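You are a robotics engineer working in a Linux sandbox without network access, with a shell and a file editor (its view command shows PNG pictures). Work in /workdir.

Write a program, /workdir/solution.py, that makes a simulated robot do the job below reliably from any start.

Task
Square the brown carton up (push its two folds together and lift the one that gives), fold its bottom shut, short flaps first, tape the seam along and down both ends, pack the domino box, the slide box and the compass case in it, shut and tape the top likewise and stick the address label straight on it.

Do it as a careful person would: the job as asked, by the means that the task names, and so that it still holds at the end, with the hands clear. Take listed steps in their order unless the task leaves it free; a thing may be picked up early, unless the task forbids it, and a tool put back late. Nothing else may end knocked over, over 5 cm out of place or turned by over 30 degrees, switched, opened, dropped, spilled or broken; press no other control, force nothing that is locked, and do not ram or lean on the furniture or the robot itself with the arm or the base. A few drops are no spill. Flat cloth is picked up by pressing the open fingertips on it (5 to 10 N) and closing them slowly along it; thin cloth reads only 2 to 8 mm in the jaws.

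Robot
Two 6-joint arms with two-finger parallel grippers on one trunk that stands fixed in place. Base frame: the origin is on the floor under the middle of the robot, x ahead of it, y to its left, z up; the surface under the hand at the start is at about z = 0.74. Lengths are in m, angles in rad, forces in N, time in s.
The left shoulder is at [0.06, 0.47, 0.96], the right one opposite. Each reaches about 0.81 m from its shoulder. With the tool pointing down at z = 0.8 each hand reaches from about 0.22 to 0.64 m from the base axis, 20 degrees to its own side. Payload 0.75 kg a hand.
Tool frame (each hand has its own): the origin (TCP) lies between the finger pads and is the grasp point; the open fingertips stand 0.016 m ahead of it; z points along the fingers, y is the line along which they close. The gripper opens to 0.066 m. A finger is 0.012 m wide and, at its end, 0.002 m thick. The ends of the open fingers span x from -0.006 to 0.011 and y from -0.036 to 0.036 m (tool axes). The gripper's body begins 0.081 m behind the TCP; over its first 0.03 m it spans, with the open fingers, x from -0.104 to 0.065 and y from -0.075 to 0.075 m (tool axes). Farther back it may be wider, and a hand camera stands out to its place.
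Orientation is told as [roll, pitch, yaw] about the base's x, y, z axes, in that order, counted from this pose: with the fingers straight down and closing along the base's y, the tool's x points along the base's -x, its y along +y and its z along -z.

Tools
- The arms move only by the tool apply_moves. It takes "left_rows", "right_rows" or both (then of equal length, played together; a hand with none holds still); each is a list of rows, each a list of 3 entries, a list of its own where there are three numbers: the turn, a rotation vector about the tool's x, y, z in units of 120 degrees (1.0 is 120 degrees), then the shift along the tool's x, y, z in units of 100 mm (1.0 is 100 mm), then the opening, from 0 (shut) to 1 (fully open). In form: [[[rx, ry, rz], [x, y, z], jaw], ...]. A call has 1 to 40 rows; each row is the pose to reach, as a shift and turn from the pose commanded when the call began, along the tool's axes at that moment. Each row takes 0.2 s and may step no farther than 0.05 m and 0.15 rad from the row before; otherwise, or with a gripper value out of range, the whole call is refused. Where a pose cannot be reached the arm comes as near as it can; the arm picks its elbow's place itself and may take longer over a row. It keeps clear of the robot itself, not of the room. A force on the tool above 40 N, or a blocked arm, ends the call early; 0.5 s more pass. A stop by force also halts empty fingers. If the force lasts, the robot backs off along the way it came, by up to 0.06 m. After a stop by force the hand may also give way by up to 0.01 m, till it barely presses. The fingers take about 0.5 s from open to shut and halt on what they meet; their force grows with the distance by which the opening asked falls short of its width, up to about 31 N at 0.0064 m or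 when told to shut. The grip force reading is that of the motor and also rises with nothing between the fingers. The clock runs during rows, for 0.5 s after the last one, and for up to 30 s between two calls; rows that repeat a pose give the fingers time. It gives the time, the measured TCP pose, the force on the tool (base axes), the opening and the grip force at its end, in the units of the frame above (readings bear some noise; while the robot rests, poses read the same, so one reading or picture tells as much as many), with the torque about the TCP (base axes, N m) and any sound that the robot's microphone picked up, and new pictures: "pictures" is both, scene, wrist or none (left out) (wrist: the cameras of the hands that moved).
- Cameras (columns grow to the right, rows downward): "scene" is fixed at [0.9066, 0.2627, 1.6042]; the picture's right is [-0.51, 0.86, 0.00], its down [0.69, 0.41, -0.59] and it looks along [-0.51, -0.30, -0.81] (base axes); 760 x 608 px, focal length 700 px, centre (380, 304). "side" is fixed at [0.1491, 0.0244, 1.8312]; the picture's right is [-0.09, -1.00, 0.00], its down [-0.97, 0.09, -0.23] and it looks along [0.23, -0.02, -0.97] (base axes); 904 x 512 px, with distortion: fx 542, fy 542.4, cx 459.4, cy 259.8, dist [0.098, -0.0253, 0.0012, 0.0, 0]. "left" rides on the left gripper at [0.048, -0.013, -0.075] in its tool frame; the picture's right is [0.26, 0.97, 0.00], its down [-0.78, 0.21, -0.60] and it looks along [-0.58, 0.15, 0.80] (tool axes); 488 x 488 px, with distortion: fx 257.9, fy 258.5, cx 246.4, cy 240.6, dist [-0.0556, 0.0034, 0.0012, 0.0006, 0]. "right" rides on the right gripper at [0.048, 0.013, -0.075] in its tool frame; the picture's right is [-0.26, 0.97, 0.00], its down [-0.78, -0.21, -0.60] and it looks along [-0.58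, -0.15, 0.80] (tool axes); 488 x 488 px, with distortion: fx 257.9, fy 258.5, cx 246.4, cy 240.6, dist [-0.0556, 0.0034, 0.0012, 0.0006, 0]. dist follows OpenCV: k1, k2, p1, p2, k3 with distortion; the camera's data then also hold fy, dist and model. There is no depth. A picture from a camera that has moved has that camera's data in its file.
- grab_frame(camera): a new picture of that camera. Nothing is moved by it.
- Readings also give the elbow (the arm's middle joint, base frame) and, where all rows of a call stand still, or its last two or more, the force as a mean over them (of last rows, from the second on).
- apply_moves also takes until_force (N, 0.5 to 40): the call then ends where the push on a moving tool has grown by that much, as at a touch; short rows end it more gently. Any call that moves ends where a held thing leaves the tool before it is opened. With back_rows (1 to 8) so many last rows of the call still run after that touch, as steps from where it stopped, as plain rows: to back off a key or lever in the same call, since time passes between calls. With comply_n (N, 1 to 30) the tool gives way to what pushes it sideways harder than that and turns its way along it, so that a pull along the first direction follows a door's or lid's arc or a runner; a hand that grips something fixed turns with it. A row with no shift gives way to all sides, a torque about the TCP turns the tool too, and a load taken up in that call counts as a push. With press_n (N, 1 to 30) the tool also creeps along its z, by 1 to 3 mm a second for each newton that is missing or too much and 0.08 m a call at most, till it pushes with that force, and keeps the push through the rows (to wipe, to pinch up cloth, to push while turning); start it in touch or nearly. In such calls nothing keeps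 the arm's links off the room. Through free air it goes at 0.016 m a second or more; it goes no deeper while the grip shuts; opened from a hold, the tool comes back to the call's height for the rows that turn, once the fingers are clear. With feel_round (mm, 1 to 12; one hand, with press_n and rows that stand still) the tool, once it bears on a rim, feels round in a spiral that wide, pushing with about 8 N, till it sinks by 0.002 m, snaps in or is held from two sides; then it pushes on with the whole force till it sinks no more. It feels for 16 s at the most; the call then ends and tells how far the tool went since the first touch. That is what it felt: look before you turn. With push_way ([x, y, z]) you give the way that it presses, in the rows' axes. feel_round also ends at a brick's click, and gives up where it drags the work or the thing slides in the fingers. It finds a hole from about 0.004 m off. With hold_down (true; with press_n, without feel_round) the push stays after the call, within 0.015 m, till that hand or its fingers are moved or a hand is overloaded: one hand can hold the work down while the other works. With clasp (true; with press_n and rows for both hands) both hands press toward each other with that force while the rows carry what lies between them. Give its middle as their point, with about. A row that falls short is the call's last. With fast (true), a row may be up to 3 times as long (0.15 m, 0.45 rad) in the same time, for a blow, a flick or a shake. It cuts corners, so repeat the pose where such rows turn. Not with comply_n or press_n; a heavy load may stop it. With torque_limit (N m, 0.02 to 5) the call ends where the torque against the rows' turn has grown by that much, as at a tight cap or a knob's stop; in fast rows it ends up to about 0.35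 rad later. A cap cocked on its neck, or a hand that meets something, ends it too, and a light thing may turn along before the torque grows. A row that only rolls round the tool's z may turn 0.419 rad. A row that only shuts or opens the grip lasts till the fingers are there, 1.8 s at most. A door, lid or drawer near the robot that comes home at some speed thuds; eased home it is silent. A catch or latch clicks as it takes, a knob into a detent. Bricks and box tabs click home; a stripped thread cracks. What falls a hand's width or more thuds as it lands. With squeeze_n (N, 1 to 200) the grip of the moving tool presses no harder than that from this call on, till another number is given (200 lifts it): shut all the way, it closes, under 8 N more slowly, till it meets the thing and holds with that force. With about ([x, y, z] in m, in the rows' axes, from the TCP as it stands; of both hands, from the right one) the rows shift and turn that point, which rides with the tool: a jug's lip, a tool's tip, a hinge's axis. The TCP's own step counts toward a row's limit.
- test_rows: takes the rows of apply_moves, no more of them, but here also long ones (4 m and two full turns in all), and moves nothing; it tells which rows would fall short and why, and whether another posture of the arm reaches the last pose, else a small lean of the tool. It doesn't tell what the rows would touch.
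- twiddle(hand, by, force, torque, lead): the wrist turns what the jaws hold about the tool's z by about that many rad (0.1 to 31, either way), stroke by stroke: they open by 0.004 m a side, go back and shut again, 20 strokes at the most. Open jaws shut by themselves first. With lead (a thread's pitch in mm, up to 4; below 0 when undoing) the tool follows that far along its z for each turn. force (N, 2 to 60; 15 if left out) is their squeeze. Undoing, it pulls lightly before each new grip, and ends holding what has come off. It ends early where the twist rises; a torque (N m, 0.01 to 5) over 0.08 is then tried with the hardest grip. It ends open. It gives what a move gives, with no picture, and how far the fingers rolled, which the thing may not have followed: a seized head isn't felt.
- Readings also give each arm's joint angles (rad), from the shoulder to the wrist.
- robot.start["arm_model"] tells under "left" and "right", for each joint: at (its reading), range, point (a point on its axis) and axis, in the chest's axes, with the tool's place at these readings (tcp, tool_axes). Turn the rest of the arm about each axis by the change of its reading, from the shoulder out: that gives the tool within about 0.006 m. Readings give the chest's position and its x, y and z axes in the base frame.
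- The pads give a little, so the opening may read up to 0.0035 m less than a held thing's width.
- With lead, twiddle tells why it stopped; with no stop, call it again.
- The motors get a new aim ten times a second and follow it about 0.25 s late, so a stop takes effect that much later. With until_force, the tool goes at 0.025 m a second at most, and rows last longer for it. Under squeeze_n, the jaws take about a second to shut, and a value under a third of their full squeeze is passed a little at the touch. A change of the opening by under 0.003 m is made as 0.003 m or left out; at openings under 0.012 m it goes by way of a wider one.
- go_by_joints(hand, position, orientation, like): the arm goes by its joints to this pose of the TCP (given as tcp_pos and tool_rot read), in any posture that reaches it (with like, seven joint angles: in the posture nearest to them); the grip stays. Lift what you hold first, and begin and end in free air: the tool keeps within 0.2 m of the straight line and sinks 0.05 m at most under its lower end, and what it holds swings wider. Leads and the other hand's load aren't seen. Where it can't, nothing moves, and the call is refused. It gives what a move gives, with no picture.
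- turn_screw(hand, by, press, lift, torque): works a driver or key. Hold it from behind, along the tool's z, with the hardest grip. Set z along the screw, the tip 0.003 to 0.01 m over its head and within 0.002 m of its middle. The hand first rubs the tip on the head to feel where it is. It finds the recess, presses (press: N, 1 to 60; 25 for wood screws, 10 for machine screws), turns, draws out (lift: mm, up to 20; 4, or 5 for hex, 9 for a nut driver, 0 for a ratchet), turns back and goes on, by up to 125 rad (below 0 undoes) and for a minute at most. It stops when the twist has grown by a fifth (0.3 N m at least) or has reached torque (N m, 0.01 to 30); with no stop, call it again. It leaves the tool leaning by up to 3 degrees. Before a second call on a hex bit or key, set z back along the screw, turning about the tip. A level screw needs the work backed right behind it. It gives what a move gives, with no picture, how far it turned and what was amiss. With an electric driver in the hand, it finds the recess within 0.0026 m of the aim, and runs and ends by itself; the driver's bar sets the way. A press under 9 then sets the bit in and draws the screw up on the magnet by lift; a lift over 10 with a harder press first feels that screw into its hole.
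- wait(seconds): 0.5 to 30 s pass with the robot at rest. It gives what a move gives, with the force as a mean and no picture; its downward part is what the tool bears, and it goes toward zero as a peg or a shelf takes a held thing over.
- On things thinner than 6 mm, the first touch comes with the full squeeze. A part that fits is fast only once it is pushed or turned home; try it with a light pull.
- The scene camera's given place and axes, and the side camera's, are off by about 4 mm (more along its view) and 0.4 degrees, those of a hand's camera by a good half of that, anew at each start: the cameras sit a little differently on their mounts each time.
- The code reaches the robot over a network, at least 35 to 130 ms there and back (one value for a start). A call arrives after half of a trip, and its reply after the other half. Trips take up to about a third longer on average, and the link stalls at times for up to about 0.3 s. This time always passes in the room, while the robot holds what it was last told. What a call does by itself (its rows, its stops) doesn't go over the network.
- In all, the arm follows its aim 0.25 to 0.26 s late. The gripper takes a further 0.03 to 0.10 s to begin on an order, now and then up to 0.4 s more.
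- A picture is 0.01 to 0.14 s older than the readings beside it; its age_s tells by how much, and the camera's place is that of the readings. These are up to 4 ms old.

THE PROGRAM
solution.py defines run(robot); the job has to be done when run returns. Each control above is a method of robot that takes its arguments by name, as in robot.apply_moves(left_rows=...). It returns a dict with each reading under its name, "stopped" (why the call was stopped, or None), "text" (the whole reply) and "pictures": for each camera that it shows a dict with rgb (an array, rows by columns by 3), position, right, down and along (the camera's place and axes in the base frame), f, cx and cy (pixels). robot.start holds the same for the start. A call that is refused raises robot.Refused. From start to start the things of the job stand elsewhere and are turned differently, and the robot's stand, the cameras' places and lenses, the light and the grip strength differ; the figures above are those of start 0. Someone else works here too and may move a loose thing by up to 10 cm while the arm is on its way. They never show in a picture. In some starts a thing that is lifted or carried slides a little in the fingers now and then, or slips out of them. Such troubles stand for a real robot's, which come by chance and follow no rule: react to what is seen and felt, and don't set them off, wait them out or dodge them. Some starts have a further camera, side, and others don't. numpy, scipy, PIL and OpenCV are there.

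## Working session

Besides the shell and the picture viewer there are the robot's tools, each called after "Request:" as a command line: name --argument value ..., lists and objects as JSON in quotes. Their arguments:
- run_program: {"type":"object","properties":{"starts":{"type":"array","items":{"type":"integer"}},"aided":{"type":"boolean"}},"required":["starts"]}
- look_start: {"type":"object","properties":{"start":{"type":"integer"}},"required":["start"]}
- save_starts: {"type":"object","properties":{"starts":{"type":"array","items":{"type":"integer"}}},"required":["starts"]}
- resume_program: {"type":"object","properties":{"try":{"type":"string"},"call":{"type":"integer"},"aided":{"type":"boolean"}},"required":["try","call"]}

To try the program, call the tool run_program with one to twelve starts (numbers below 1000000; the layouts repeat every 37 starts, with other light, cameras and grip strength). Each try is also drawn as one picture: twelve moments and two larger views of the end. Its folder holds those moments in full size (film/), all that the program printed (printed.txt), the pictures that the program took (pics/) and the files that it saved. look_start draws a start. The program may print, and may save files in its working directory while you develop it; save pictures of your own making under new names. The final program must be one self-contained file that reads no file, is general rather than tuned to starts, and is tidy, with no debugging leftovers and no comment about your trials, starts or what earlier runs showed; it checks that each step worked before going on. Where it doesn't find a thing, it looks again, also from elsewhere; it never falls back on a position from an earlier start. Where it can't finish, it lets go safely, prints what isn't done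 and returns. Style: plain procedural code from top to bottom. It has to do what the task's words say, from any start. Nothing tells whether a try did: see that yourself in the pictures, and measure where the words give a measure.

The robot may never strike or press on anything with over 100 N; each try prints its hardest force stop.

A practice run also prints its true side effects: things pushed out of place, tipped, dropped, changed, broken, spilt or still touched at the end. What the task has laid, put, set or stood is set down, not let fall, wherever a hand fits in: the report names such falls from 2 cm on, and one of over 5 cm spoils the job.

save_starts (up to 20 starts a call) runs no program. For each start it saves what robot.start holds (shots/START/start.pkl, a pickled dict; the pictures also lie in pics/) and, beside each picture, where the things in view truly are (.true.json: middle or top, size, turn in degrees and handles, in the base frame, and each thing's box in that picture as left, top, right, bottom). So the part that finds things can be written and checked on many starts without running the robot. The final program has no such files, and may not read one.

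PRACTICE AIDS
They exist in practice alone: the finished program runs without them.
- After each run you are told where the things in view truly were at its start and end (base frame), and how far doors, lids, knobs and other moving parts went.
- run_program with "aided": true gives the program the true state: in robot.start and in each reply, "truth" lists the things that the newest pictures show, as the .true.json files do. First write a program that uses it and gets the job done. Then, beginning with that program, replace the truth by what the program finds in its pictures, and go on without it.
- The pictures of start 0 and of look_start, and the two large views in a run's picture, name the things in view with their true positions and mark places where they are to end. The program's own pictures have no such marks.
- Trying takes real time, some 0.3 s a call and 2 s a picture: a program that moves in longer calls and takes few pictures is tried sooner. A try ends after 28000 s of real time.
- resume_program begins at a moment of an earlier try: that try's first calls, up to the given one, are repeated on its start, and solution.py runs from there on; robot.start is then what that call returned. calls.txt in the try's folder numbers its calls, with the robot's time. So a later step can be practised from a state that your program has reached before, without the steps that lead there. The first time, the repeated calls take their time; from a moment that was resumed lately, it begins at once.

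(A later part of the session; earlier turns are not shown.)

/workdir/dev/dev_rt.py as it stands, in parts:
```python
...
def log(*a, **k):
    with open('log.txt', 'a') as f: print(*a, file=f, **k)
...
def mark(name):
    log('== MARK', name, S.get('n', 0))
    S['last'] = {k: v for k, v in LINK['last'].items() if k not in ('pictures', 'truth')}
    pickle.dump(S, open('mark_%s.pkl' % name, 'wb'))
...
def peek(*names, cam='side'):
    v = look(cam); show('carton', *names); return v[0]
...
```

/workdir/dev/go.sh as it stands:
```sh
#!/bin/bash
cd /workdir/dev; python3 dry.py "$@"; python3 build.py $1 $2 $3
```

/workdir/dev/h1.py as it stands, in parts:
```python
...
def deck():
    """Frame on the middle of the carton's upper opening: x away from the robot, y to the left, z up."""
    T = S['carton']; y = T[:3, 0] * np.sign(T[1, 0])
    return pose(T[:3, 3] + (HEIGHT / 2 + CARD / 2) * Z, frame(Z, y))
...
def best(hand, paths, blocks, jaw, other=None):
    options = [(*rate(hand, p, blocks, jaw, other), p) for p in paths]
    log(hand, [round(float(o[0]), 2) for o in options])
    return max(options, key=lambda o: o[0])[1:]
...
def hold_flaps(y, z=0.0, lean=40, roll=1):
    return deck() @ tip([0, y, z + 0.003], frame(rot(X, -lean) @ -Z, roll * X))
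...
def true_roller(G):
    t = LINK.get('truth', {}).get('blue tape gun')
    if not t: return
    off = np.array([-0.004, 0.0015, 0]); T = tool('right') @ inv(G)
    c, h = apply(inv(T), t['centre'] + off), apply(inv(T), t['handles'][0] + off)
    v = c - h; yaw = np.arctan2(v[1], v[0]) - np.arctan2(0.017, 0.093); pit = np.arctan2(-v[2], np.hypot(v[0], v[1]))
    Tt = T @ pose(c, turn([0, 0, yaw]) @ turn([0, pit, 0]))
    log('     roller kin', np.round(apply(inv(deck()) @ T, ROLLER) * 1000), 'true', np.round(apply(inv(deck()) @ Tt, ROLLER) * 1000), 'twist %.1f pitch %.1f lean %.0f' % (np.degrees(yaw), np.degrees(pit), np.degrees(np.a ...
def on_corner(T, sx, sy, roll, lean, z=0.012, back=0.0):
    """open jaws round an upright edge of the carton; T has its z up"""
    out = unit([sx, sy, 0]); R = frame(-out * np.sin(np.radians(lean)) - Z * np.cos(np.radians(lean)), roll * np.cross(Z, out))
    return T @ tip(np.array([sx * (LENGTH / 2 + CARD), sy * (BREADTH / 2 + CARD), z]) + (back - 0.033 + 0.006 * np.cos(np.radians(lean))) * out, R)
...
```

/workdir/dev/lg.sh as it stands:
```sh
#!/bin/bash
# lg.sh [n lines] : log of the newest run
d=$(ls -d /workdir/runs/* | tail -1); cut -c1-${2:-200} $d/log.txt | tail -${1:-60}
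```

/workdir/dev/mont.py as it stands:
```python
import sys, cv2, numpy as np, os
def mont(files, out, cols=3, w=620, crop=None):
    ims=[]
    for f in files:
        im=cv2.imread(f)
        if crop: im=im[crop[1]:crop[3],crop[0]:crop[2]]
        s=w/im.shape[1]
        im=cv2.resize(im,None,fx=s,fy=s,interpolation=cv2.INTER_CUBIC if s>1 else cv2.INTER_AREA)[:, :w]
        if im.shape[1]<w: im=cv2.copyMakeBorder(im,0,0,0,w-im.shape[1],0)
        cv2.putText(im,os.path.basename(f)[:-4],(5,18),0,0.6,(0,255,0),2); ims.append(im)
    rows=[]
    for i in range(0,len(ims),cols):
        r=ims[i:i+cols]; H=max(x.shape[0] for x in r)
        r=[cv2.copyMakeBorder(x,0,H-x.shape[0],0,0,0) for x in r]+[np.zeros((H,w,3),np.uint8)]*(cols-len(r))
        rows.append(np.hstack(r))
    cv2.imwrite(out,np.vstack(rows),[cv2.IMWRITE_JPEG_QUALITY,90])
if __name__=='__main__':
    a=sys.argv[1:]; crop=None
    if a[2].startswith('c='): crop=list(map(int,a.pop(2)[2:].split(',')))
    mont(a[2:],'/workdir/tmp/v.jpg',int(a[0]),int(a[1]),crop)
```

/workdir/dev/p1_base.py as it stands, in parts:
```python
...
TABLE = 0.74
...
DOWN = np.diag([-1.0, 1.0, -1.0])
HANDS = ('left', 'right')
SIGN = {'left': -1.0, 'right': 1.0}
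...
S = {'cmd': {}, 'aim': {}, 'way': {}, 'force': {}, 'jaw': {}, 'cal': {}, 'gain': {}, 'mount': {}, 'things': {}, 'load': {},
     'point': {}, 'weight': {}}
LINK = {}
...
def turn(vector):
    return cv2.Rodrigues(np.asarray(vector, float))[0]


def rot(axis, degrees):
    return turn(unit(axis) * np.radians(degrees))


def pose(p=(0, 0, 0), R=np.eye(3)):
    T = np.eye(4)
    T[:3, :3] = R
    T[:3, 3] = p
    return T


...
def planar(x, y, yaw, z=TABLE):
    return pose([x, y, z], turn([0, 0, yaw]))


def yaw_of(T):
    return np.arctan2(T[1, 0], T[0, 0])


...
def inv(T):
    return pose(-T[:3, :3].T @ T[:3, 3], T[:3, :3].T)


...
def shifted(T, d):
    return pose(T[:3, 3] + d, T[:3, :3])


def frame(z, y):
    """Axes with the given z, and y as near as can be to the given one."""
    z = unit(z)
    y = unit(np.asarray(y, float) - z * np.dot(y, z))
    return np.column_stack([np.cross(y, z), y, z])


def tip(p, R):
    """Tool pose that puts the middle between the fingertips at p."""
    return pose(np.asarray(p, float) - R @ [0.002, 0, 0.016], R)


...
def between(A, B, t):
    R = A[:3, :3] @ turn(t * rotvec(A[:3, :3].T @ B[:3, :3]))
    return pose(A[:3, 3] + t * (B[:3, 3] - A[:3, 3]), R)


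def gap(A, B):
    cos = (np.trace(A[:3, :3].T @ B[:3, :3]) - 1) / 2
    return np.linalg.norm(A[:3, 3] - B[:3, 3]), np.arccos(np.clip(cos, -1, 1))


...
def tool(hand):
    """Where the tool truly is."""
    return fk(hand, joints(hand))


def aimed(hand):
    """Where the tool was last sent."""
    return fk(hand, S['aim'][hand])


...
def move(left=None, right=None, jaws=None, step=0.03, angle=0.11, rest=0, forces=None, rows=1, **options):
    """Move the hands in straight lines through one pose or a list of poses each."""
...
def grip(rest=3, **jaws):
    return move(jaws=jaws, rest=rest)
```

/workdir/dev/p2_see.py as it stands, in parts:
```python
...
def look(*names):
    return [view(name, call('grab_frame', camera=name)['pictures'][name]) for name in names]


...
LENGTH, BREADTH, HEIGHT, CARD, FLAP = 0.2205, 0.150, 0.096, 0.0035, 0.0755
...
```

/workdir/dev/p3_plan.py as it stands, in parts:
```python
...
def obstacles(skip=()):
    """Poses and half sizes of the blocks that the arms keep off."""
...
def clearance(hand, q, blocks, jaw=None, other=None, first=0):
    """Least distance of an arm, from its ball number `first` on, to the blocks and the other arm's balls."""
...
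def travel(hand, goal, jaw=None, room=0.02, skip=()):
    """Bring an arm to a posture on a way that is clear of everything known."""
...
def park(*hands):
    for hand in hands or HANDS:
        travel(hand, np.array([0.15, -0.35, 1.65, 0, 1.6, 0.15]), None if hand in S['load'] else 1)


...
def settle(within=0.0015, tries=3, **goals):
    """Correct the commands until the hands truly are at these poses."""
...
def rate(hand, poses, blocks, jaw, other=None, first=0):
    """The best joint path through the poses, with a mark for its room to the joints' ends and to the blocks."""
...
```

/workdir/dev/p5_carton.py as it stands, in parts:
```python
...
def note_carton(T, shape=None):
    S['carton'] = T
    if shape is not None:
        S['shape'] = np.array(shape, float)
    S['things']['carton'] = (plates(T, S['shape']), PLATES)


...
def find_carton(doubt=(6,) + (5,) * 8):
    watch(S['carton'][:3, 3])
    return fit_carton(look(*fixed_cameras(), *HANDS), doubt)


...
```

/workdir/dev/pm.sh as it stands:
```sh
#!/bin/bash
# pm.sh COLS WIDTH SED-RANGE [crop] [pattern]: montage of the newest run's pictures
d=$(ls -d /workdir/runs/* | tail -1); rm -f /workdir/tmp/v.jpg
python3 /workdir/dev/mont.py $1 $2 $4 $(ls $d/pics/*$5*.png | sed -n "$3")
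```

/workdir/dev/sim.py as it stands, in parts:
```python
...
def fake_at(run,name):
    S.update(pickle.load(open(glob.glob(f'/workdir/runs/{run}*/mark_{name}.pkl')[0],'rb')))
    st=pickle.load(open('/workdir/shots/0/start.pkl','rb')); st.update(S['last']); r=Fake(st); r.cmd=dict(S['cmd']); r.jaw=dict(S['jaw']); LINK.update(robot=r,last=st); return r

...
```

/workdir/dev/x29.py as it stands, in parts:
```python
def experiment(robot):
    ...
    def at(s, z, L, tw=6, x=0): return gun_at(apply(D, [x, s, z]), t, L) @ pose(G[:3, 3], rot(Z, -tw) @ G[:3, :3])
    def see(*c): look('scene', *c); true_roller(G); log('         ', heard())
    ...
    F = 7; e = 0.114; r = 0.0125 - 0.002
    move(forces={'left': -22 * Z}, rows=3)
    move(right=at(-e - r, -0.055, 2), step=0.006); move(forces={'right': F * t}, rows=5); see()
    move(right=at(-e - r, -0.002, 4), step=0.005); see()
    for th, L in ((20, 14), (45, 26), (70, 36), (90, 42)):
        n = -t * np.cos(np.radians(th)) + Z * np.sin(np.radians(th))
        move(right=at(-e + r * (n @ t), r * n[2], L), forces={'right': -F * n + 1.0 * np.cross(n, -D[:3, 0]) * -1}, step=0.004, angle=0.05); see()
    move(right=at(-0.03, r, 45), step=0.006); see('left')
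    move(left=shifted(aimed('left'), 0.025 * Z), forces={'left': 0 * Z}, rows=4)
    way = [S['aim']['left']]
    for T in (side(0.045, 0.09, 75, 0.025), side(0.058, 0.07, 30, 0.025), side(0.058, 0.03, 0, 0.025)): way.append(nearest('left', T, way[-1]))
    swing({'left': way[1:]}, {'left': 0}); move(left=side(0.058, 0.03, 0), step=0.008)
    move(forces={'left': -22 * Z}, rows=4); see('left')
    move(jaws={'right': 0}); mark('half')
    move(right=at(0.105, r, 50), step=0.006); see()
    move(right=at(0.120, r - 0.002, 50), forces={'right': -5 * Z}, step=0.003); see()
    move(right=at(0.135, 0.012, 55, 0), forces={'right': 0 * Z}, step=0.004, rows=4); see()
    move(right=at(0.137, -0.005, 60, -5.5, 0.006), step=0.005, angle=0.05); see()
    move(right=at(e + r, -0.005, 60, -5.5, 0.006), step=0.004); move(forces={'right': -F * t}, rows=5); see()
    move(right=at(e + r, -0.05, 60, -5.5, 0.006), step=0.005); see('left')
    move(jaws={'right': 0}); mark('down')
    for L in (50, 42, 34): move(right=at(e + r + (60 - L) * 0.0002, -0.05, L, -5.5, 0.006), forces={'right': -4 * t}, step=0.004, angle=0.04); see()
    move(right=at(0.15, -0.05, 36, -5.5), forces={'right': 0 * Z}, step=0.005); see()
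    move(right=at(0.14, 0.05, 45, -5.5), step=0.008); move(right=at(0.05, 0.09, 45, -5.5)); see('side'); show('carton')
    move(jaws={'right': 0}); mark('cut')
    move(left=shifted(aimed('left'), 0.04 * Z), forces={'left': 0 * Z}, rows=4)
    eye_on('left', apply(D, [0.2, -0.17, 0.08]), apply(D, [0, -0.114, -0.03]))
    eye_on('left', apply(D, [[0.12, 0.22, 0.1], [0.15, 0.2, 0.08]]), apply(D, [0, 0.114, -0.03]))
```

```bash
cd /workdir/dev; ./lg.sh 60 170 | sed -e 's/roller kin//' -e 's/  */ /g' | head -24; ./pm.sh 4 350 '1,8p' c=340,170,540,400 scene
```

```text
 [ -4. -100. -56.] true [ -4. -123. -62.] twist 7.3 pitch 0.4 lean 1 push [ 5.3 5.6 -4.3]
 
 [ -0. -95. -0.] true [ -1. -118. -8.] twist 7.2 pitch 0.2 lean 3 push [ 5.2 4.7 -4.7]
 rip, rip
 [ -1. -93. -5.] true [ -2. -117. -7.] twist 7.2 pitch 0.3 lean 12 push [ 5.7 4.2 -7.7]
 
 [ -5. -94. -11.] true [ -6. -120. -7.] twist 7.9 pitch -0.0 lean 25 push [3. 4.6 2.6]
 
 [ -9. -97. -19.] true [ -9. -122. -11.] twist 7.8 pitch 0.1 lean 35 push [2. 4.8 3.9]
 
 [ -11. -100. -19.] true [ -11. -122. -9.] twist 7.1 pitch 0.2 lean 41 push [-0.9 5.3 4.8]
 
 [-21. -77. 3.] true [ -20. -101. 20.] twist 8.6 pitch 0.5 lean 52 push [-3.9 16. 7.4]
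 
#322 t=716 | l [0.36 0.03 0.966] e[-13 -13 41] r[-2. 5.6 3.2] F[-3 4 6] w10.4 STOP stopped in row 4 (left hand): the force on the tool passed its limit at 48 N (the readi
 [-12. -35. -11.] true [-82. -34. 6.] twist 3.9 pitch -18.8 lean 42 push [0.8 7.2 4.2]
 
== MARK half 326
 [-20. 44. -4.] true [-92. 28. 38.] twist 12.4 pitch -19.5 lean 62 push [-9.4 18.7 7.4]
 
 [-17. 51. 1.] true [-90. 37. 45.] twist 12.6 pitch -19.8 lean 64 push [-9.9 18. 7.4]
 
 [ -9. 104. 8.] true [-83. 121. 9.] twist -2.7 pitch -19.5 lean 55 push [-7.8 6.2 4. ]
 snap
```

View /workdir/tmp/v.jpg

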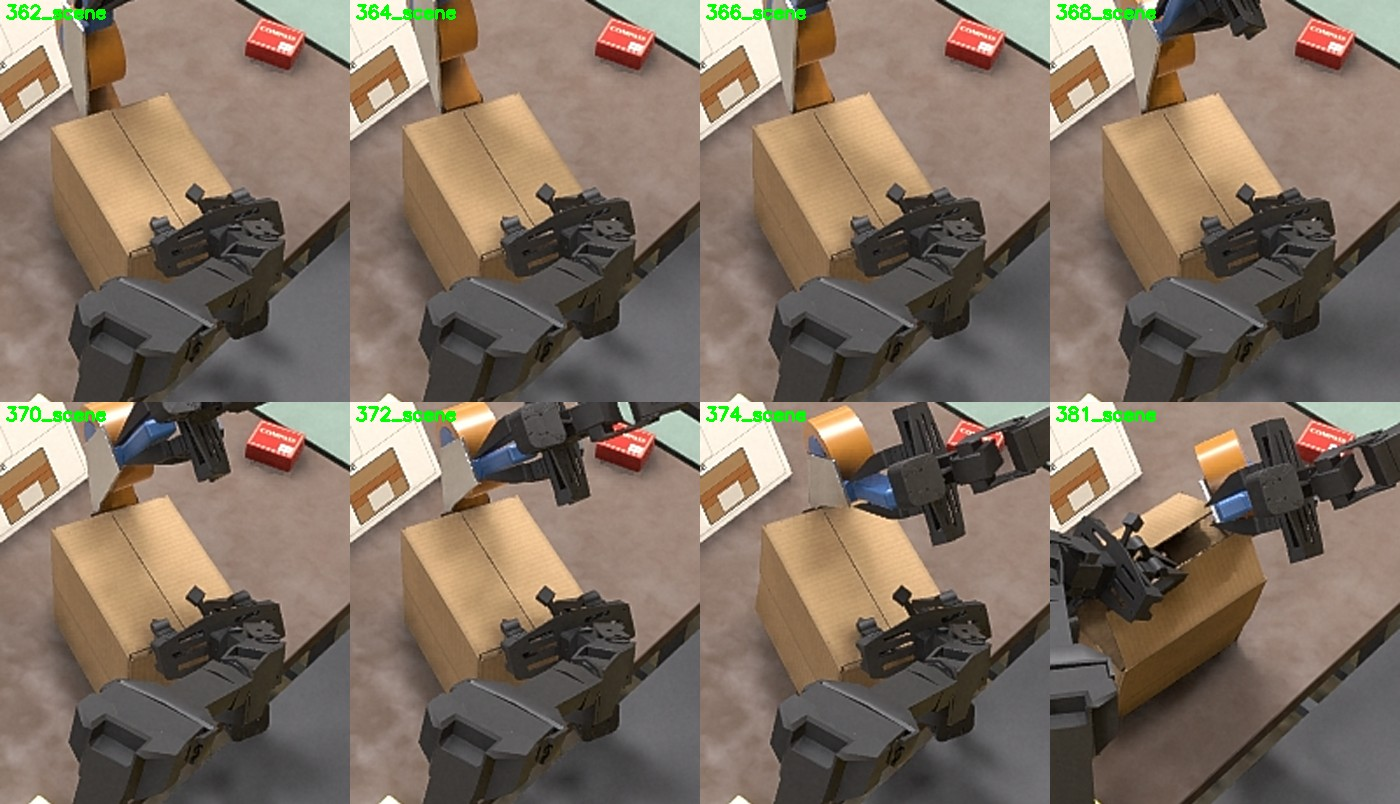

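```bash
cd /workdir/dev; python3 - <<'E'
s=open('x29.py').read()
a=s.index("    F = 7;"); b=s.index("    move(left=shifted(aimed('left'), 0.025")
s=s[:a]+"""    F = 6.5; e = 0.114; r = 0.0125 - 0.002
    move(left=hold_flaps(0.01, 0, 55, -1), forces={'left': -8 * Z}, step=0.012); move(forces={'left': -20 * Z}, rows=3)
    move(right=at(-e - r, -0.05, 2), step=0.006); move(forces={'right': F * t}, rows=5); see()
    move(right=at(-e - r, 0.004, 4), step=0.005); see()
    for s, z, L, fs, fz in ((-0.122, 0.013, 22, 6, 0), (-0.114, 0.016, 36, 4.5, -2), (-0.10, 0.014, 38, 3, -5), (-0.085, r, 38, 2, -7)):
        move(right=at(s, z, L), forces={'right': fs * t + fz * Z}, step=0.004, angle=0.05); see()
    move(left=hold_flaps(0.08, 0, 55, -1), right=at(-0.03, r, 42), forces={'left': -10 * Z}, step=0.008); see('left')
    if tool('right')[0, 3] > 0.36: return
"""+s[b:]
s=s.replace("-22 * Z","-20 * Z")
open('x29.py','w').write(s)
E
./go.sh x29.py 047 ready v | grep -v '^#' | tail -5
```

```text
          
eye 0.1904247451849752
eye 0.4305606411911659
dry ok, t=82
resume 047_start9 call 301
```

Request:
resume_program --try "047_start9" --call 301 --aided true

```text
start 9: the program ran to its end; ended at 773 s after 59 calls; force stops 0; side effects: lot gun is still touched; picture: runs/053_start9/film.png
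truly, at the start (base frame, m): brown carton middle [0.45, 0.067, 0.742], turned -90.0 degrees; domino box middle [0.402, 0.382, 0.758], turned 126.0 degrees; brown carton inside top [0.408, 0.067, 0.818], turned -90.0 degrees; slide box middle [0.284, 0.271, 0.758], turned -89.0 degrees; compass case middle [0.492, -0.448, 0.755], turned -164.0 degrees; address label middle [0.526, 0.308, 0.815], turned -90.0 degrees; brown carton back bottom flap middle [0.364, -0.082, 0.751], turned to 0.0 degrees (shut 90.0, open 0.0); label feeder middle [0.561, 0.307, 0.777], turned -90.0 degrees; brown carton back wall middle [0.45, -0.082, 0.751], turned to 178.0 degrees (shut 90.0, open 0.0); brown carton front bottom flap middle [0.364, 0.067, 0.742], turned to 0.0 degrees (shut 90.0, open 0.0); brown carton back top flap middle [0.536, -0.082, 0.751], turned to 0.0 degrees (shut 90.0, open 0.0); brown carton left bottom flap middle [0.368, 0.103, 0.748], turned to 0.0 degrees (shut 90.0, open 0.0); blue tape gun middle [0.454, -0.304, 0.769], turned 10.0 degrees; brown carton left wall middle [0.45, 0.103, 0.748], turned to 2.0 degrees (shut 90.0, open 0.0); brown carton front top flap middle [0.536, 0.067, 0.742], turned to 0.0 degrees (shut 90.0, open 0.0); brown carton left top flap middle [0.532, 0.103, 0.748], turned to 0.0 degrees (shut 90.0, open 0.0)
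truly, at the end (base frame, m): brown carton middle [0.348, -0.107, 0.864], turned -21.0 degrees; domino box middle [0.402, 0.382, 0.758], turned 126.0 degrees; brown carton inside top [0.376, -0.036, 0.906], turned -21.0 degrees; slide box middle [0.284, 0.271, 0.758], turned -89.0 degrees; compass case middle [0.492, -0.448, 0.755], turned -164.0 degrees; address label middle [0.526, 0.308, 0.815], turned -90.0 degrees; blue tape gun middle [0.267, 0.0, 1.142], turned -31.0 degrees; brown carton left wall middle [0.275, 0.004, 0.864], turned to 87.5 degrees (shut 90.0, open 0.0); brown carton left bottom flap middle [0.31, -0.012, 0.908], turned to 90.0 degrees (shut 90.0, open 0.0); brown carton left top flap middle [0.275, 0.004, 0.782], turned to -0.0 degrees (shut 90.0, open 0.0); brown carton back bottom flap middle [0.396, -0.002, 0.912], turned to 90.3 degrees (shut 90.0, open 0.0); brown carton back wall middle [0.41, 0.033, 0.864], turned to 92.5 degrees (shut 90.0, open 0.0); brown carton front bottom flap middle [0.362, -0.072, 0.912], turned to 90.2 degrees (shut 90.0, open 0.0); brown carton back top flap middle [0.41, 0.034, 0.778], turned to -0.9 degrees (shut 90.0, open 0.0); brown carton right bottom flap middle [0.448, -0.062, 0.908], turned to 90.0 degrees (shut 90.0, open 0.0); brown carton right wall middle [0.483, -0.077, 0.864], turned to 87.5 degrees (shut 90.0, open 0.0)
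truly, parts that move: brown carton back bottom flap turns from 90 (shut) to 0 (open) degrees: 0 at the start, 0 to 90.3 on the way, 90.3 at the end; brown carton back wall turns from 90 (shut) to 0 (open) degrees: 178 at the start, 92.5 to 178 on the way, 92.5 at the end; brown carton front bottom flap turns from 90 (shut) to 0 (open) degrees: 0 at the start, 0 to 90.3 on the way, 90.2 at the end; brown carton back top flap turns from 90 (shut) to 0 (open) degrees: 0 at the start, -1 to 0.7 on the way, -0.9 at the end; brown carton left bottom flap turns from 90 (shut) to 0 (open) degrees: 0 at the start, 0 to 90 on the way, 90 at the end; brown carton left wall turns from 90 (shut) to 0 (open) degrees: 2 at the start, 2 to 87.5 on the way, 87.5 at the end; brown carton front top flap turns from 90 (shut) to 0 (open) degrees: 0 at the start, 0 to 0 on the way, 0 at the end; brown carton left top flap turns from 90 (shut) to 0 (open) degrees: 0 at the start, 0 to 0 on the way, -0 at the end
```

```bash
cd /workdir/dev; ./lg.sh 60 170 | grep -v MARK | sed -e 's/roller kin//' -e 's/  */ /g' | paste - - ; d=$(ls -d ../runs/*|tail -1); python3 mont.py 3 480 $(ls $d/pics/*left.png | tail -2) $(ls $d/pics/*scene.png | tail -1)
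```

```text
 [ -5. -100. -50.] true [ -7. -124. -58.] twist 7.6 pitch -0.2 lean 1 push [ 5.1 5.4 -5.2]	 
 [ 1. -97. 9.] true [ -0. -120. 3.] twist 7.1 pitch 0.1 lean 3 push [ 3.8 5.7 -8.9]	 rip, rip
 [ 18. -49. 14.] true [ 14. -66. 13.] twist 5.3 pitch -0.9 lean 15 push [ 0.8 0.1 -5. ]	 rip
 [ 15. -56. 9.] true [ 12. -71. 13.] twist 4.6 pitch -0.9 lean 30 push [-1.6 0.5 -3.5]	 rip
 [ 11. -56. 8.] true [ 10. -72. 13.] twist 5.0 pitch -0.1 lean 34 push [-1.4 0.3 -6.7]	 
 [ 7. -55. 7.] true [ 8. -69. 13.] twist 4.7 pitch 0.4 lean 35 push [-3. 1.7 -6.7]	 
 [ 4. -9. 3.] true [ 5. -30. 13.] twist 7.0 pitch 0.4 lean 43 push [-1.3 2.1 -7.3]	 rip, rip
 [ 4. -9. 2.] true [ 6. -30. 14.] twist 7.1 pitch 0.5 lean 43 push [-1.5 1.5 -8.5]	 
 [ 3. 126. -1.] true [ 2. 107. 12.] twist 7.1 pitch -0.0 lean 51 push [-2. 1.8 -7. ]	 rip, rip, rip, rip
 [ 2. 133. -2.] true [ 3. 114. 12.] twist 7.0 pitch 0.2 lean 51 push [-2. 0.8 -4.6]	 
 [ -2. 136. 9.] true [ -4. 137. 7.] twist -0.4 pitch -0.7 lean 54 push [2.9 0.5 1.3]	 
 [ 3. 127. 8.] true [ 1. 126. 5.] twist -0.3 pitch -0.7 lean 64 push [4.5 0.4 1.1]	 
 [ 5. 117. 18.] true [ -2. 126. 4.] twist -4.9 pitch -1.7 lean 63 push [ 2.8 -8.9 -3.2]	 
 [ 15. 126. 2.] true [ -1. 124. 6.] twist 0.9 pitch -4.6 lean 73 push [ 0.7 -12.2 -8.9]	 
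 [ 16. 128. -1.] true [ -2. 125. 5.] twist 2.0 pitch -5.4 lean 63 push [ 2.2 -11. -11.8]	 
 [ 18. 130. -1.] true [ -3. 126. 4.] twist 1.7 pitch -6.2 lean 55 push [ 1.7 -12. -15.1]	 
 [ 11. 106. -19.] true [-26. 125. -26.] twist -5.4 pitch -10.3 lean 38 push [ 2.4 -5.4 -7.4]	 snap
 [ 2. 134. -39.] true [-28. 141. -39.] twist -0.9 pitch -8.5 lean 41 push [ 0.4 0.2 -0.2]	 
 [ 0. 34. 99.] true [-27. 42. 98.] twist -1.0 pitch -7.7 lean 50 push [ 1.3 -0.1 0.2]	 
 C [0.348, -0.107, 0.864] yaw -21.0 tilt 90 corner 88 88 bottom 90,90,90,90 top ?,?,-1,-0	eye 0.1904247451849752
eye 0.4305606411911659	
```

View /workdir/tmp/v.jpg

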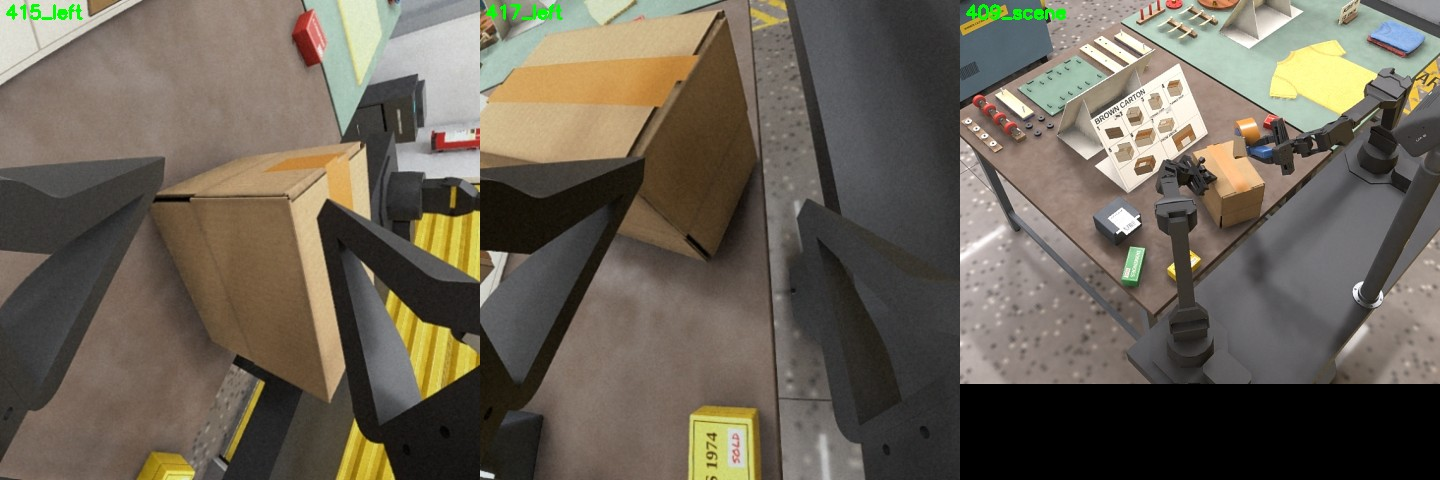

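```bash
cd /workdir/dev; python3 - <<'E'
s=open('x29.py').read()
s=s.replace("at(-e - r, 0.004, 4)","at(-e - r, 0.002, 4)")
s=s.replace("((-0.122, 0.013, 22, 6, 0), (-0.114, 0.016, 36, 4.5, -2), (-0.10, 0.014, 38, 3, -5), (-0.085, r, 38, 2, -7))","((-0.124, 0.004, 35, 6, 0), (-0.12, 0.018, 37, 5.5, 0), (-0.09, r, 38, 2, -7))")
a=s.index("    move(right=at(0.135, 0.012, 55, 0)"); b=s.index("    move(right=at(e + r, -0.05, 60")
s=s[:a]+"""    move(right=at(0.135, 0.010, 55, 0), forces={'right': 0 * Z}, step=0.004, rows=4); see()
    move(right=at(0.135, -0.012, 63, 0, 0.004), step=0.005, angle=0.05); see()
    move(right=at(e + r, -0.012, 63, 0, 0.004), step=0.004); see(); move(right=at(e + r, -0.014, 60, -5.5, 0.006), forces={'right': -F * t}, rows=6); see()
"""+s[b:]
s=s.replace("for L in (50, 42, 34)","for L in (50, 44, 38)")
open('x29.py','w').write(s)
E
./go.sh x29.py 047 ready v | grep -v '^#' | tail -2
```

```text
dry ok, t=80
resume 047_start9 call 301
```

Request:
resume_program --try "047_start9" --call 301 --aided true

```text
start 9: the program ran to its end; ended at 771 s after 58 calls; force stops 0; side effects: lot gun is still touched; picture: runs/054_start9/film.png
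truly, at the start (base frame, m): brown carton middle [0.45, 0.067, 0.742], turned -90.0 degrees; domino box middle [0.402, 0.382, 0.758], turned 126.0 degrees; brown carton inside top [0.408, 0.067, 0.818], turned -90.0 degrees; slide box middle [0.284, 0.271, 0.758], turned -89.0 degrees; compass case middle [0.492, -0.448, 0.755], turned -164.0 degrees; address label middle [0.526, 0.308, 0.815], turned -90.0 degrees; brown carton back bottom flap middle [0.364, -0.082, 0.751], turned to 0.0 degrees (shut 90.0, open 0.0); label feeder middle [0.561, 0.307, 0.777], turned -90.0 degrees; brown carton back wall middle [0.45, -0.082, 0.751], turned to 178.0 degrees (shut 90.0, open 0.0); brown carton front bottom flap middle [0.364, 0.067, 0.742], turned to 0.0 degrees (shut 90.0, open 0.0); brown carton back top flap middle [0.536, -0.082, 0.751], turned to 0.0 degrees (shut 90.0, open 0.0); brown carton left bottom flap middle [0.368, 0.103, 0.748], turned to 0.0 degrees (shut 90.0, open 0.0); blue tape gun middle [0.454, -0.304, 0.769], turned 10.0 degrees; brown carton left wall middle [0.45, 0.103, 0.748], turned to 2.0 degrees (shut 90.0, open 0.0); brown carton front top flap middle [0.536, 0.067, 0.742], turned to 0.0 degrees (shut 90.0, open 0.0); brown carton left top flap middle [0.532, 0.103, 0.748], turned to 0.0 degrees (shut 90.0, open 0.0)
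truly, at the end (base frame, m): brown carton middle [0.342, -0.103, 0.864], turned -22.0 degrees; domino box middle [0.402, 0.382, 0.758], turned 126.0 degrees; brown carton inside top [0.371, -0.032, 0.906], turned -22.0 degrees; slide box middle [0.284, 0.271, 0.758], turned -89.0 degrees; compass case middle [0.492, -0.448, 0.755], turned -164.0 degrees; address label middle [0.526, 0.308, 0.815], turned -90.0 degrees; blue tape gun middle [0.27, 0.002, 1.136], turned -26.0 degrees; brown carton left wall middle [0.271, 0.009, 0.864], turned to 87.5 degrees (shut 90.0, open 0.0); brown carton left bottom flap middle [0.305, -0.007, 0.908], turned to 90.0 degrees (shut 90.0, open 0.0); brown carton left top flap middle [0.271, 0.009, 0.782], turned to -0.0 degrees (shut 90.0, open 0.0); brown carton back bottom flap middle [0.392, 0.001, 0.912], turned to 90.3 degrees (shut 90.0, open 0.0); brown carton back wall middle [0.406, 0.036, 0.864], turned to 92.5 degrees (shut 90.0, open 0.0); brown carton front bottom flap middle [0.357, -0.068, 0.912], turned to 90.2 degrees (shut 90.0, open 0.0); brown carton back top flap middle [0.406, 0.036, 0.778], turned to 0.1 degrees (shut 90.0, open 0.0); brown carton right bottom flap middle [0.443, -0.06, 0.908], turned to 90.0 degrees (shut 90.0, open 0.0); brown carton right wall middle [0.478, -0.076, 0.864], turned to 87.5 degrees (shut 90.0, open 0.0)
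truly, parts that move: brown carton back bottom flap turns from 90 (shut) to 0 (open) degrees: 0 at the start, 0 to 90.3 on the way, 90.3 at the end; brown carton back wall turns from 90 (shut) to 0 (open) degrees: 178 at the start, 92.5 to 178 on the way, 92.5 at the end; brown carton front bottom flap turns from 90 (shut) to 0 (open) degrees: 0 at the start, 0 to 90.3 on the way, 90.2 at the end; brown carton back top flap turns from 90 (shut) to 0 (open) degrees: 0 at the start, 0 to 0.7 on the way, 0.1 at the end; brown carton left bottom flap turns from 90 (shut) to 0 (open) degrees: 0 at the start, 0 to 90 on the way, 90 at the end; brown carton left wall turns from 90 (shut) to 0 (open) degrees: 2 at the start, 2 to 87.5 on the way, 87.5 at the end; brown carton front top flap turns from 90 (shut) to 0 (open) degrees: 0 at the start, 0 to 0 on the way, 0 at the end; brown carton left top flap turns from 90 (shut) to 0 (open) degrees: 0 at the start, 0 to 0 on the way, -0 at the end
```

```bash
cd /workdir/dev; ./lg.sh 60 170 | grep -v MARK | sed -e 's/roller kin//' -e 's/  */ /g' | paste - - ; d=$(ls -d ../runs/*|tail -1); python3 mont.py 2 560 $(ls $d/pics/*left.png | tail -2)
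```

```text
 [ -4. -100. -50.] true [ -5. -122. -57.] twist 6.8 pitch 0.1 lean 1 push [ 5.3 5.3 -5.1]	 
 [ -2. -100. -1.] true [ -3. -122. -8.] twist 6.8 pitch 0.1 lean 3 push [ 2.8 5.9 -5.7]	 rip, rip
 [ -0. -99. -12.] true [ -1. -123. -4.] twist 7.6 pitch -0.1 lean 34 push [-2.6 8.1 10.3]	 
 [ 13. -59. 7.] true [ 13. -79. 13.] twist 6.3 pitch 0.0 lean 33 push [ 3.8 -1.2 -5. ]	 rip
 [ 6. -57. 5.] true [ 9. -76. 13.] twist 6.3 pitch 0.6 lean 37 push [-1.5 0.7 -8.1]	 rip
 [ 1. -11. 2.] true [ 2. -31. 12.] twist 6.7 pitch 0.0 lean 43 push [-1.6 2.2 -7.4]	 rip
 [ 2. -10. 1.] true [ 2. -31. 13.] twist 7.4 pitch 0.1 lean 44 push [-2.2 1.9 -8.2]	 
 [ 3. 126. -1.] true [ 3. 106. 13.] twist 7.3 pitch -0.2 lean 51 push [-1.8 1.6 -7.4]	 rip, rip, rip, rip
 [ 3. 134. -2.] true [ 3. 113. 12.] twist 7.3 pitch 0.2 lean 52 push [-3.2 0.7 -4.7]	 
 [ -2. 136. 7.] true [ -5. 137. 3.] twist -0.8 pitch -0.6 lean 54 push [1.7 0.4 1.1]	 
 [ 1. 137. -14.] true [ 0. 138. -20.] twist -1.3 pitch -0.2 lean 61 push [4. 0.1 0.5]	 
 [ 1. 130. -19.] true [ -3. 130. -23.] twist -0.9 pitch -1.0 lean 62 push [ 5.8 -1.1 -0.1]	 
 [ 3. 118. -7.] true [ -9. 130. -26.] twist -6.4 pitch -2.9 lean 59 push [ 4.4 -7.5 0.5]	 rip
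 [ 4. 117. -33.] true [-13. 130. -53.] twist -6.6 pitch -4.1 lean 59 push [ 4.1 -7.9 -1.2]	 rip
 [ 5. 113. -38.] true [-14. 131. -57.] twist -7.0 pitch -4.7 lean 49 push [ 1.8 -4.7 -1.3]	 
 [ 5. 111. -40.] true [-13. 131. -58.] twist -7.1 pitch -4.5 lean 43 push [ 1.9 -4.4 -1.3]	 
 [ 4. 111. -40.] true [-15. 133. -56.] twist -7.0 pitch -4.5 lean 38 push [ 4.2 -5.1 -3. ]	 snap
 [ -1. 133. -43.] true [-14. 150. -56.] twist -5.6 pitch -3.0 lean 36 push [ 1.2 0.1 -0.3]	 
 [ 1. 34. 100.] true [-12. 50. 86.] twist -5.6 pitch -3.3 lean 45 push [ 2.2 -0.2 -0. ]	 
 C [0.342, -0.103, 0.864] yaw -22.0 tilt 90 corner 88 88 bottom 90,90,90,90 top ?,?,0,-0	eye 0.1904247451849752
eye 0.4305606411911659	
```

View /workdir/tmp/v.jpg

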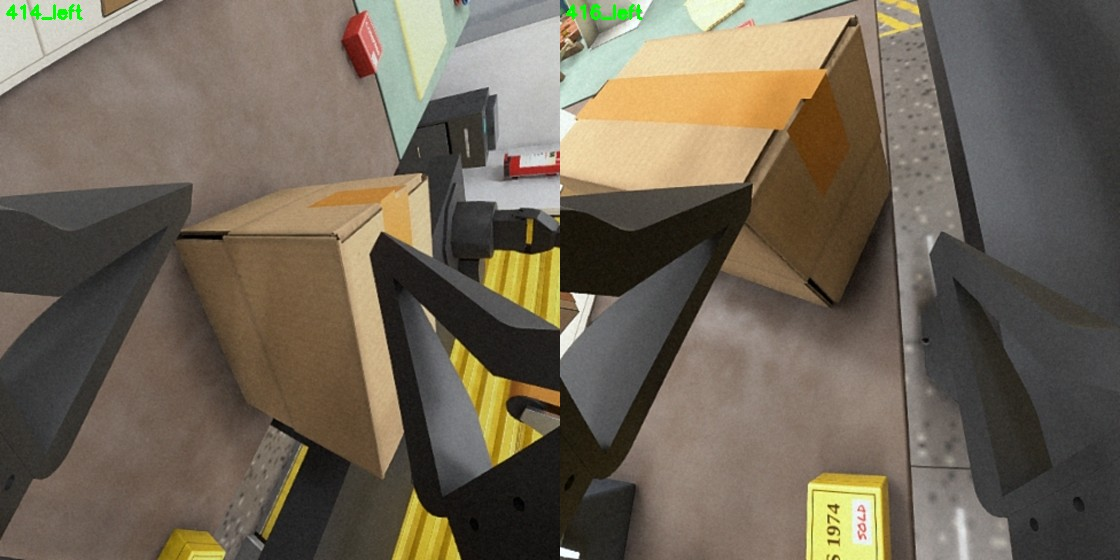

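```bash
cd /workdir/dev; cat >> h1.py <<'E'
def flip_way(start, goal, sense, top=0.98, mid=None):
    """start, goal: frames on the clasp's middle, y along the diagonal toward the left hand, z up. Gives (frame, roll, lean share)"""
    mid = planar(*(mid if mid is not None else (start[:2, 3] + goal[:2, 3]) / 2), 0, top)
    way = [(start, 0, 0), (shifted(start, 0.03 * Z), 0, 0), (between(shifted(start, (top - start[2, 3]) * Z), mid, 0.4), 0, 0.6)]
    way += [(mid, sense * a, 1) for a in range(0, 181, 15)]
    return way + [(between(shifted(goal, (top - goal[2, 3]) * Z), mid, 0.4), sense * 180, 0.6), (shifted(goal, 0.03 * Z), sense * 180, 0), (goal, sense * 180, 0)]
HALF = np.array([LENGTH / 2 + CARD, BREADTH / 2 + CARD])
def clasp_pose(hand, F, roll_by, lean, roll, back=0.0):
    """hand on the corner at -+y of the frame"""
    s = -SIGN[hand]; out = rot(Y, roll_by) @ rot(Z, -(45 - np.degrees(np.arctan2(HALF[1], HALF[0])))) @ (s * Y)
    up = rot(Y, roll_by) @ Z; flip = np.sign(up[2]) if abs(up[2]) > 0.9 else 0
    R = frame(-out * np.sin(np.radians(lean)) - flip * up * np.cos(np.radians(lean)), roll * np.cross(up, out))
    return F @ tip(s * Y * np.linalg.norm(HALF) + (back - 0.033 + 0.006 * np.cos(np.radians(lean))) * out, R)
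E
cat > /tmp/dbg.py <<'E'
import sys
exec(open('/workdir/dev/sim.py').read())
exec(open('/workdir/dev/h1.py').read())
r=fake_at('054','cut'); S['load']={}
D=deck(); d0=np.degrees(np.arctan2(HALF[1],HALF[0]))
start=D@pose([0,0,-0.078],rot(Z,-d0))
print(np.degrees(yaw_of(start)), start[:3,3])
gun=planar(0.450,-0.3025,np.radians(10),0.769); S['things']['gun'] = ([gun], [np.array([0.155, 0.063, 0.03])])
for h in HANDS: print(h, gap(clasp_pose(h,start,0,60,1), on_corner(D@pose([0,0,-0.05],rot(Z,90)),-SIGN[h],SIGN[h],1,60,z=-0.028)))
goal=planar(0.36,0.0,np.radians(d0),TABLE+0.078)
for lean in (50,60,70):
 for sense in (1,-1):
  for h in HANDS:
   for roll in (1,-1):
    P=[clasp_pose(h,F,a,lean+(90-lean)*k,roll) for F,a,k in flip_way(start,goal,sense)]
    m,q=rate(h,P,obstacles(['carton']),1)
    if q is not None: print(lean,sense,h,roll,round(m,2),'marg %.2f'%min(map(margin,q)),'clr %.3f'%min(clearance(h,x,obstacles(['carton']),1) for x in q),np.degrees(q[0]).round(),np.degrees(q[len(q)//2]).round(),np.degrees(q[-1]).round())
E
python3 /tmp/dbg.py
```

```text
33.32993399602985 [ 0.3732 -0.0347  0.8354]
left (np.float64(1.1188630228279524e-16), np.float64(0.0))
right (np.float64(1.1102230246251565e-16), np.float64(0.0))
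50 1 left 1 0.02 marg 0.28 clr 0.030 [  56.   20.  127.  -33.  -19. -159.] [ 31.  27. 121. -63. -84. -62.] [ 66.  19. 133.  33. -26. -21.]
50 1 right 1 0.13 marg 0.26 clr 0.027 [  23.   41.   85. -123.  -68. -118.] [ 23.  15. 123. -78. -67. -47.] [  29.   53.   64. -131.  -84.   60.]
50 1 right -1 0.3 marg 0.29 clr 0.014 [  24.   41.   84.   57.   68. -118.] [ 23.  15. 122. 101.  67. -47.] [28. 53. 63. 49. 85. 60.]
50 -1 right 1 0.33 marg 0.30 clr 0.027 [23. 41. 85. 57. 68. 62.] [ 23.  26. 123. 116.  88. -61.] [  29.   53.   64.   49.   85. -120.]
50 -1 right -1 0.12 marg 0.26 clr 0.014 [  24.   41.   84. -123.  -68.   62.] [ 24.  25. 124. -63. -88. -62.] [  28.   53.   63. -131.  -85. -120.]
60 1 left 1 -0.08 marg 0.08 clr 0.013 [  56.   23.  131.  -22.  -36. -171.] [ 31.  27. 121. -63. -84. -62.] [ 67.  24. 137.  24. -43. -10.]
60 1 right 1 -0.19 marg 0.22 clr -0.001 [  21.   45.   84. -114.  -73. -126.] [ 23.  15. 123. -78. -67. -47.] [  26.   58.   60. -124.  -90.   57.]
60 1 right -1 -0.16 marg 0.21 clr -0.006 [  21.   44.   84.   66.   73. -125.] [ 23.  15. 122. 101.  67. -47.] [26. 58. 60. 56. 90. 57.]
60 -1 right 1 -0.03 marg 0.22 clr -0.001 [21. 45. 84. 66. 73. 54.] [ 23.  26. 123. 116.  88. -61.] [  26.   58.   60.   56.   90. -123.]
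60 -1 right -1 -0.32 marg 0.21 clr -0.006 [  21.   44.   84. -114.  -73.   55.] [ 24.  25. 124. -63. -88. -62.] [  26.   58.   60. -124.  -90. -123.]
70 1 right 1 -0.8 marg 0.12 clr -0.028 [  19.   49.   83. -106.  -79. -131.] [ 23.  15. 123. -78. -67. -47.] [  25.   63.   57. -116.  -96.   55.]
70 1 right -1 -0.15 marg 0.11 clr -0.005 [  19.   49.   84.   74.   79. -131.] [ 23.  15. 122. 101.  67. -47.] [25. 64. 56. 64. 96. 55.]
70 -1 right 1 -0.65 marg 0.12 clr -0.028 [19. 49. 83. 74. 79. 49.] [ 23.  26. 123. 116.  88. -61.] [  25.   63.   57.   64.   96. -125.]
70 -1 right -1 -0.3 marg 0.11 clr -0.005 [  19.   49.   84. -106.  -79.   49.] [ 24.  25. 124. -63. -88. -62.] [  25.   64.   56. -116.  -96. -125.]
```

```bash
cd /workdir/dev; cat >> h1.py <<'E'
G0 = pose([-0.058, -0.017, -0.008], DOWN @ rot(Z, 180))
def gun_arc(gun):
    return [shifted(gun @ G0, 0.2 * np.sin(a) * Z + 0.2 * (1 - np.cos(a)) * gun[:3, 0]) for a in np.radians([0, 15, 30, 45, 58])]
def put_gun(gun):
    arc = gun_arc(gun); top = shifted(arc[-1], 0.04 * Z)
    q, path = best('right', [[top] + arc[::-1]], FURN(), 0.3)
    travel('right', q[0], None, 0.015); look('scene')
    move(right=arc[:1:-1], step=0.012); look('scene'); S['weight'].pop('right'); S['point'].pop('right'); S['load'].pop('right')
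    move(right=arc[1::-1], step=0.008); settle(right=arc[0]); peek('gun')
    grip(right=0.7); move(right=shifted(arc[0], 0.1 * Z), step=0.02); peek('gun')
    S['things']['gun'] = ([gun], [np.array([0.155, 0.063, 0.03])])
def FURN():
    return np.array([pose([0, 0, -5])]), np.array([[0.1, 0.1, 0.1]])
def flip_carton(goal_xy, lean=50, push=6):
    d0 = np.arctan2(HALF[1], HALF[0]); start = deck() @ pose([0, 0, -0.078], turn(-d0 * Z)); goal = planar(*goal_xy, d0, TABLE + 0.078 + 0.0035)
    way = flip_way(start, goal, 1); P = {}
    for h in HANDS:
        q, P[h] = best(h, [[clasp_pose(h, start, 0, lean, r, 0.04)] + [clasp_pose(h, F, a, lean + (90 - lean) * k, r) for F, a, k in way] + [clasp_pose(h, goal, 180, lean, r, 0.04)] for r in (1, -1)], obstacles(['carton']), 1)
        travel(h, q[0], 1, 0.01)
    move(*(P[h][1] for h in HANDS), step=0.008)
    for k, (F, a, _) in enumerate(way):
        if 3 < k < 15 and k % 3: continue
        ks = slice(k - 1, k + 2) if 3 < k <= 15 else slice(k + 1, k + 2)
        move(*(P[h][ks] for h in HANDS), forces={h: SIGN[h] * push * F[:3, 1] for h in HANDS}, step=0.012, angle=0.08, rows=2 if 3 < k <= 15 else 4)
        if LINK.get('film'): peek(cam='scene')
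    move(forces={h: 0 * Z for h in HANDS}, rows=4)
    move(*(P[h][-1] for h in HANDS), step=0.012)
    note_carton(goal @ pose(R=rot(Y, 180)) @ inv(start) @ S['carton'])
E
cat > x30.py <<'E'
def experiment(robot):
    LINK['quiet'] = 2
    move(left=shifted(aimed('left'), 0.04 * Z), forces={'left': 0 * Z}, rows=4); park('left')
    put_gun(planar(0.450,-0.3025,np.radians(10),0.769))
    move(jaws={'right': 1}); mark('taped')
    LINK['film'] = 1
    flip_carton((0.36, 0.0)); log(S['carton'])
    find_carton(); move(jaws={'right': 1}); mark('flipped')
E
./go.sh x30.py 054 cut v | grep -v '^#' | tail -12
```

```text
right [0.08]
left [-0.05, -inf]
right [0.13, 0.28]
[[ 0.     -1.      0.0002  0.36  ]
 [-1.     -0.     -0.0014  0.    ]
 [ 0.0014 -0.0002 -1.      0.7932]
 [ 0.      0.      0.      1.    ]]
dry ok, t=77
resume 054_start9 call 353
```

Request:
resume_program --try "054_start9" --call 353 --aided true

```text
start 9: the program ran to its end; ended at 831 s after 50 calls; force stops 0; side effects: none; picture: runs/055_start9/film.png
truly, at the start (base frame, m): brown carton middle [0.45, 0.067, 0.742], turned -90.0 degrees; domino box middle [0.402, 0.382, 0.758], turned 126.0 degrees; brown carton inside top [0.408, 0.067, 0.818], turned -90.0 degrees; slide box middle [0.284, 0.271, 0.758], turned -89.0 degrees; compass case middle [0.492, -0.448, 0.755], turned -164.0 degrees; address label middle [0.526, 0.308, 0.815], turned -90.0 degrees; brown carton back bottom flap middle [0.364, -0.082, 0.751], turned to 0.0 degrees (shut 90.0, open 0.0); label feeder middle [0.561, 0.307, 0.777], turned -90.0 degrees; brown carton back wall middle [0.45, -0.082, 0.751], turned to 178.0 degrees (shut 90.0, open 0.0); brown carton front bottom flap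 middle [0.364, 0.067, 0.742], turned to 0.0 degrees (shut 90.0, open 0.0); brown carton back top flap middle [0.536, -0.082, 0.751], turned to 0.0 degrees (shut 90.0, open 0.0); brown carton left bottom flap middle [0.368, 0.103, 0.748], turned to 0.0 degrees (shut 90.0, open 0.0); blue tape gun middle [0.454, -0.304, 0.769], turned 10.0 degrees; brown carton left wall middle [0.45, 0.103, 0.748], turned to 2.0 degrees (shut 90.0, open 0.0); brown carton front top flap middle [0.536, 0.067, 0.742], turned to 0.0 degrees (shut 90.0, open 0.0); brown carton left top flap middle [0.532, 0.103, 0.748], turned to 0.0 degrees (shut 90.0, open 0.0)
truly, at the end (base frame, m): brown carton middle [0.44, 0.002, 0.79], turned -92.0 degrees; domino box middle [0.402, 0.382, 0.758], turned 126.0 degrees; brown carton inside top [0.363, 0.005, 0.748], turned -92.0 degrees; slide box middle [0.284, 0.271, 0.758], turned -89.0 degrees; compass case middle [0.492, -0.448, 0.755], turned -164.0 degrees; address label middle [0.526, 0.308, 0.815], turned -90.0 degrees; brown carton right top flap middle [0.359, -0.11, 0.872], turned to 0.0 degrees (shut 90.0, open 0.0); brown carton left top flap middle [0.367, 0.113, 0.872], turned to -0.0 degrees (shut 90.0, open 0.0); brown carton back top flap middle [0.286, 0.001, 0.876], turned to 0.1 degrees (shut 90.0, open 0.0); brown carton left wall middle [0.367, 0.113, 0.79], turned to 87.4 degrees (shut 90.0, open 0.0); brown carton right wall middle [0.359, -0.11, 0.79], turned to 87.4 degrees (shut 90.0, open 0.0); brown carton back wall middle [0.286, 0.001, 0.79], turned to 92.6 degrees (shut 90.0, open 0.0); brown carton front top flap middle [0.44, 0.002, 0.876], turned to 0.3 degrees (shut 90.0, open 0.0); brown carton left bottom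 flap middle [0.367, 0.075, 0.746], turned to 89.9 degrees (shut 90.0, open 0.0); brown carton right bottom flap middle [0.359, -0.072, 0.746], turned to 89.9 degrees (shut 90.0, open 0.0); brown carton back bottom flap middle [0.324, 0.0, 0.742], turned to 90.2 degrees (shut 90.0, open 0.0)
truly, parts that move: brown carton back bottom flap turns from 90 (shut) to 0 (open) degrees: 0 at the start, 0 to 90.3 on the way, 90.2 at the end; brown carton back wall turns from 90 (shut) to 0 (open) degrees: 178 at the start, 92.5 to 178 on the way, 92.6 at the end; brown carton front bottom flap turns from 90 (shut) to 0 (open) degrees: 0 at the start, 0 to 90.3 on the way, 90.2 at the end; brown carton back top flap turns from 90 (shut) to 0 (open) degrees: 0 at the start, 0 to 0.7 on the way, 0.1 at the end; brown carton left bottom flap turns from 90 (shut) to 0 (open) degrees: 0 at the start, 0 to 90 on the way, 89.9 at the end; brown carton left wall turns from 90 (shut) to 0 (open) degrees: 2 at the start, 2 to 87.5 on the way, 87.4 at the end; brown carton front top flap turns from 90 (shut) to 0 (open) degrees: 0 at the start, 0 to 0.3 on the way, 0.3 at the end; brown carton left top flap turns from 90 (shut) to 0 (open) degrees: 0 at the start, 0 to 0 on the way, -0 at the end
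```

```bash
cd /workdir/dev; ./lg.sh 60 170 | grep -v "^     C"; ./pm.sh 5 300 '1,15p' c=300,130,620,420 scene
```

```text
right [0.08]
     T blue tape gun [0.459, -0.3, 0.771] yaw 9.0 tilt 1 [0.74, 0.802]
     T blue tape gun [0.459, -0.3, 0.769] yaw 9.0 tilt 0 [0.74, 0.798]
== MARK taped 368
left [-0.05, -inf]
right [0.13, 0.28]
[[ 0.     -1.      0.0002  0.36  ]
 [-1.     -0.     -0.0014  0.    ]
 [ 0.0014 -0.0002 -1.      0.7932]
 [ 0.      0.      0.      1.    ]]
  FIT [0.359 0.002 0.792] yaw -92.1 shape [87 87 90 88 88  1  0  3  1] match 0.62 edges 128/237 75/153 72/137 121/192
      err mean [-4.   0.9  0.9] max dev [2.4 0.7 1.7]
== MARK flipped 403
```

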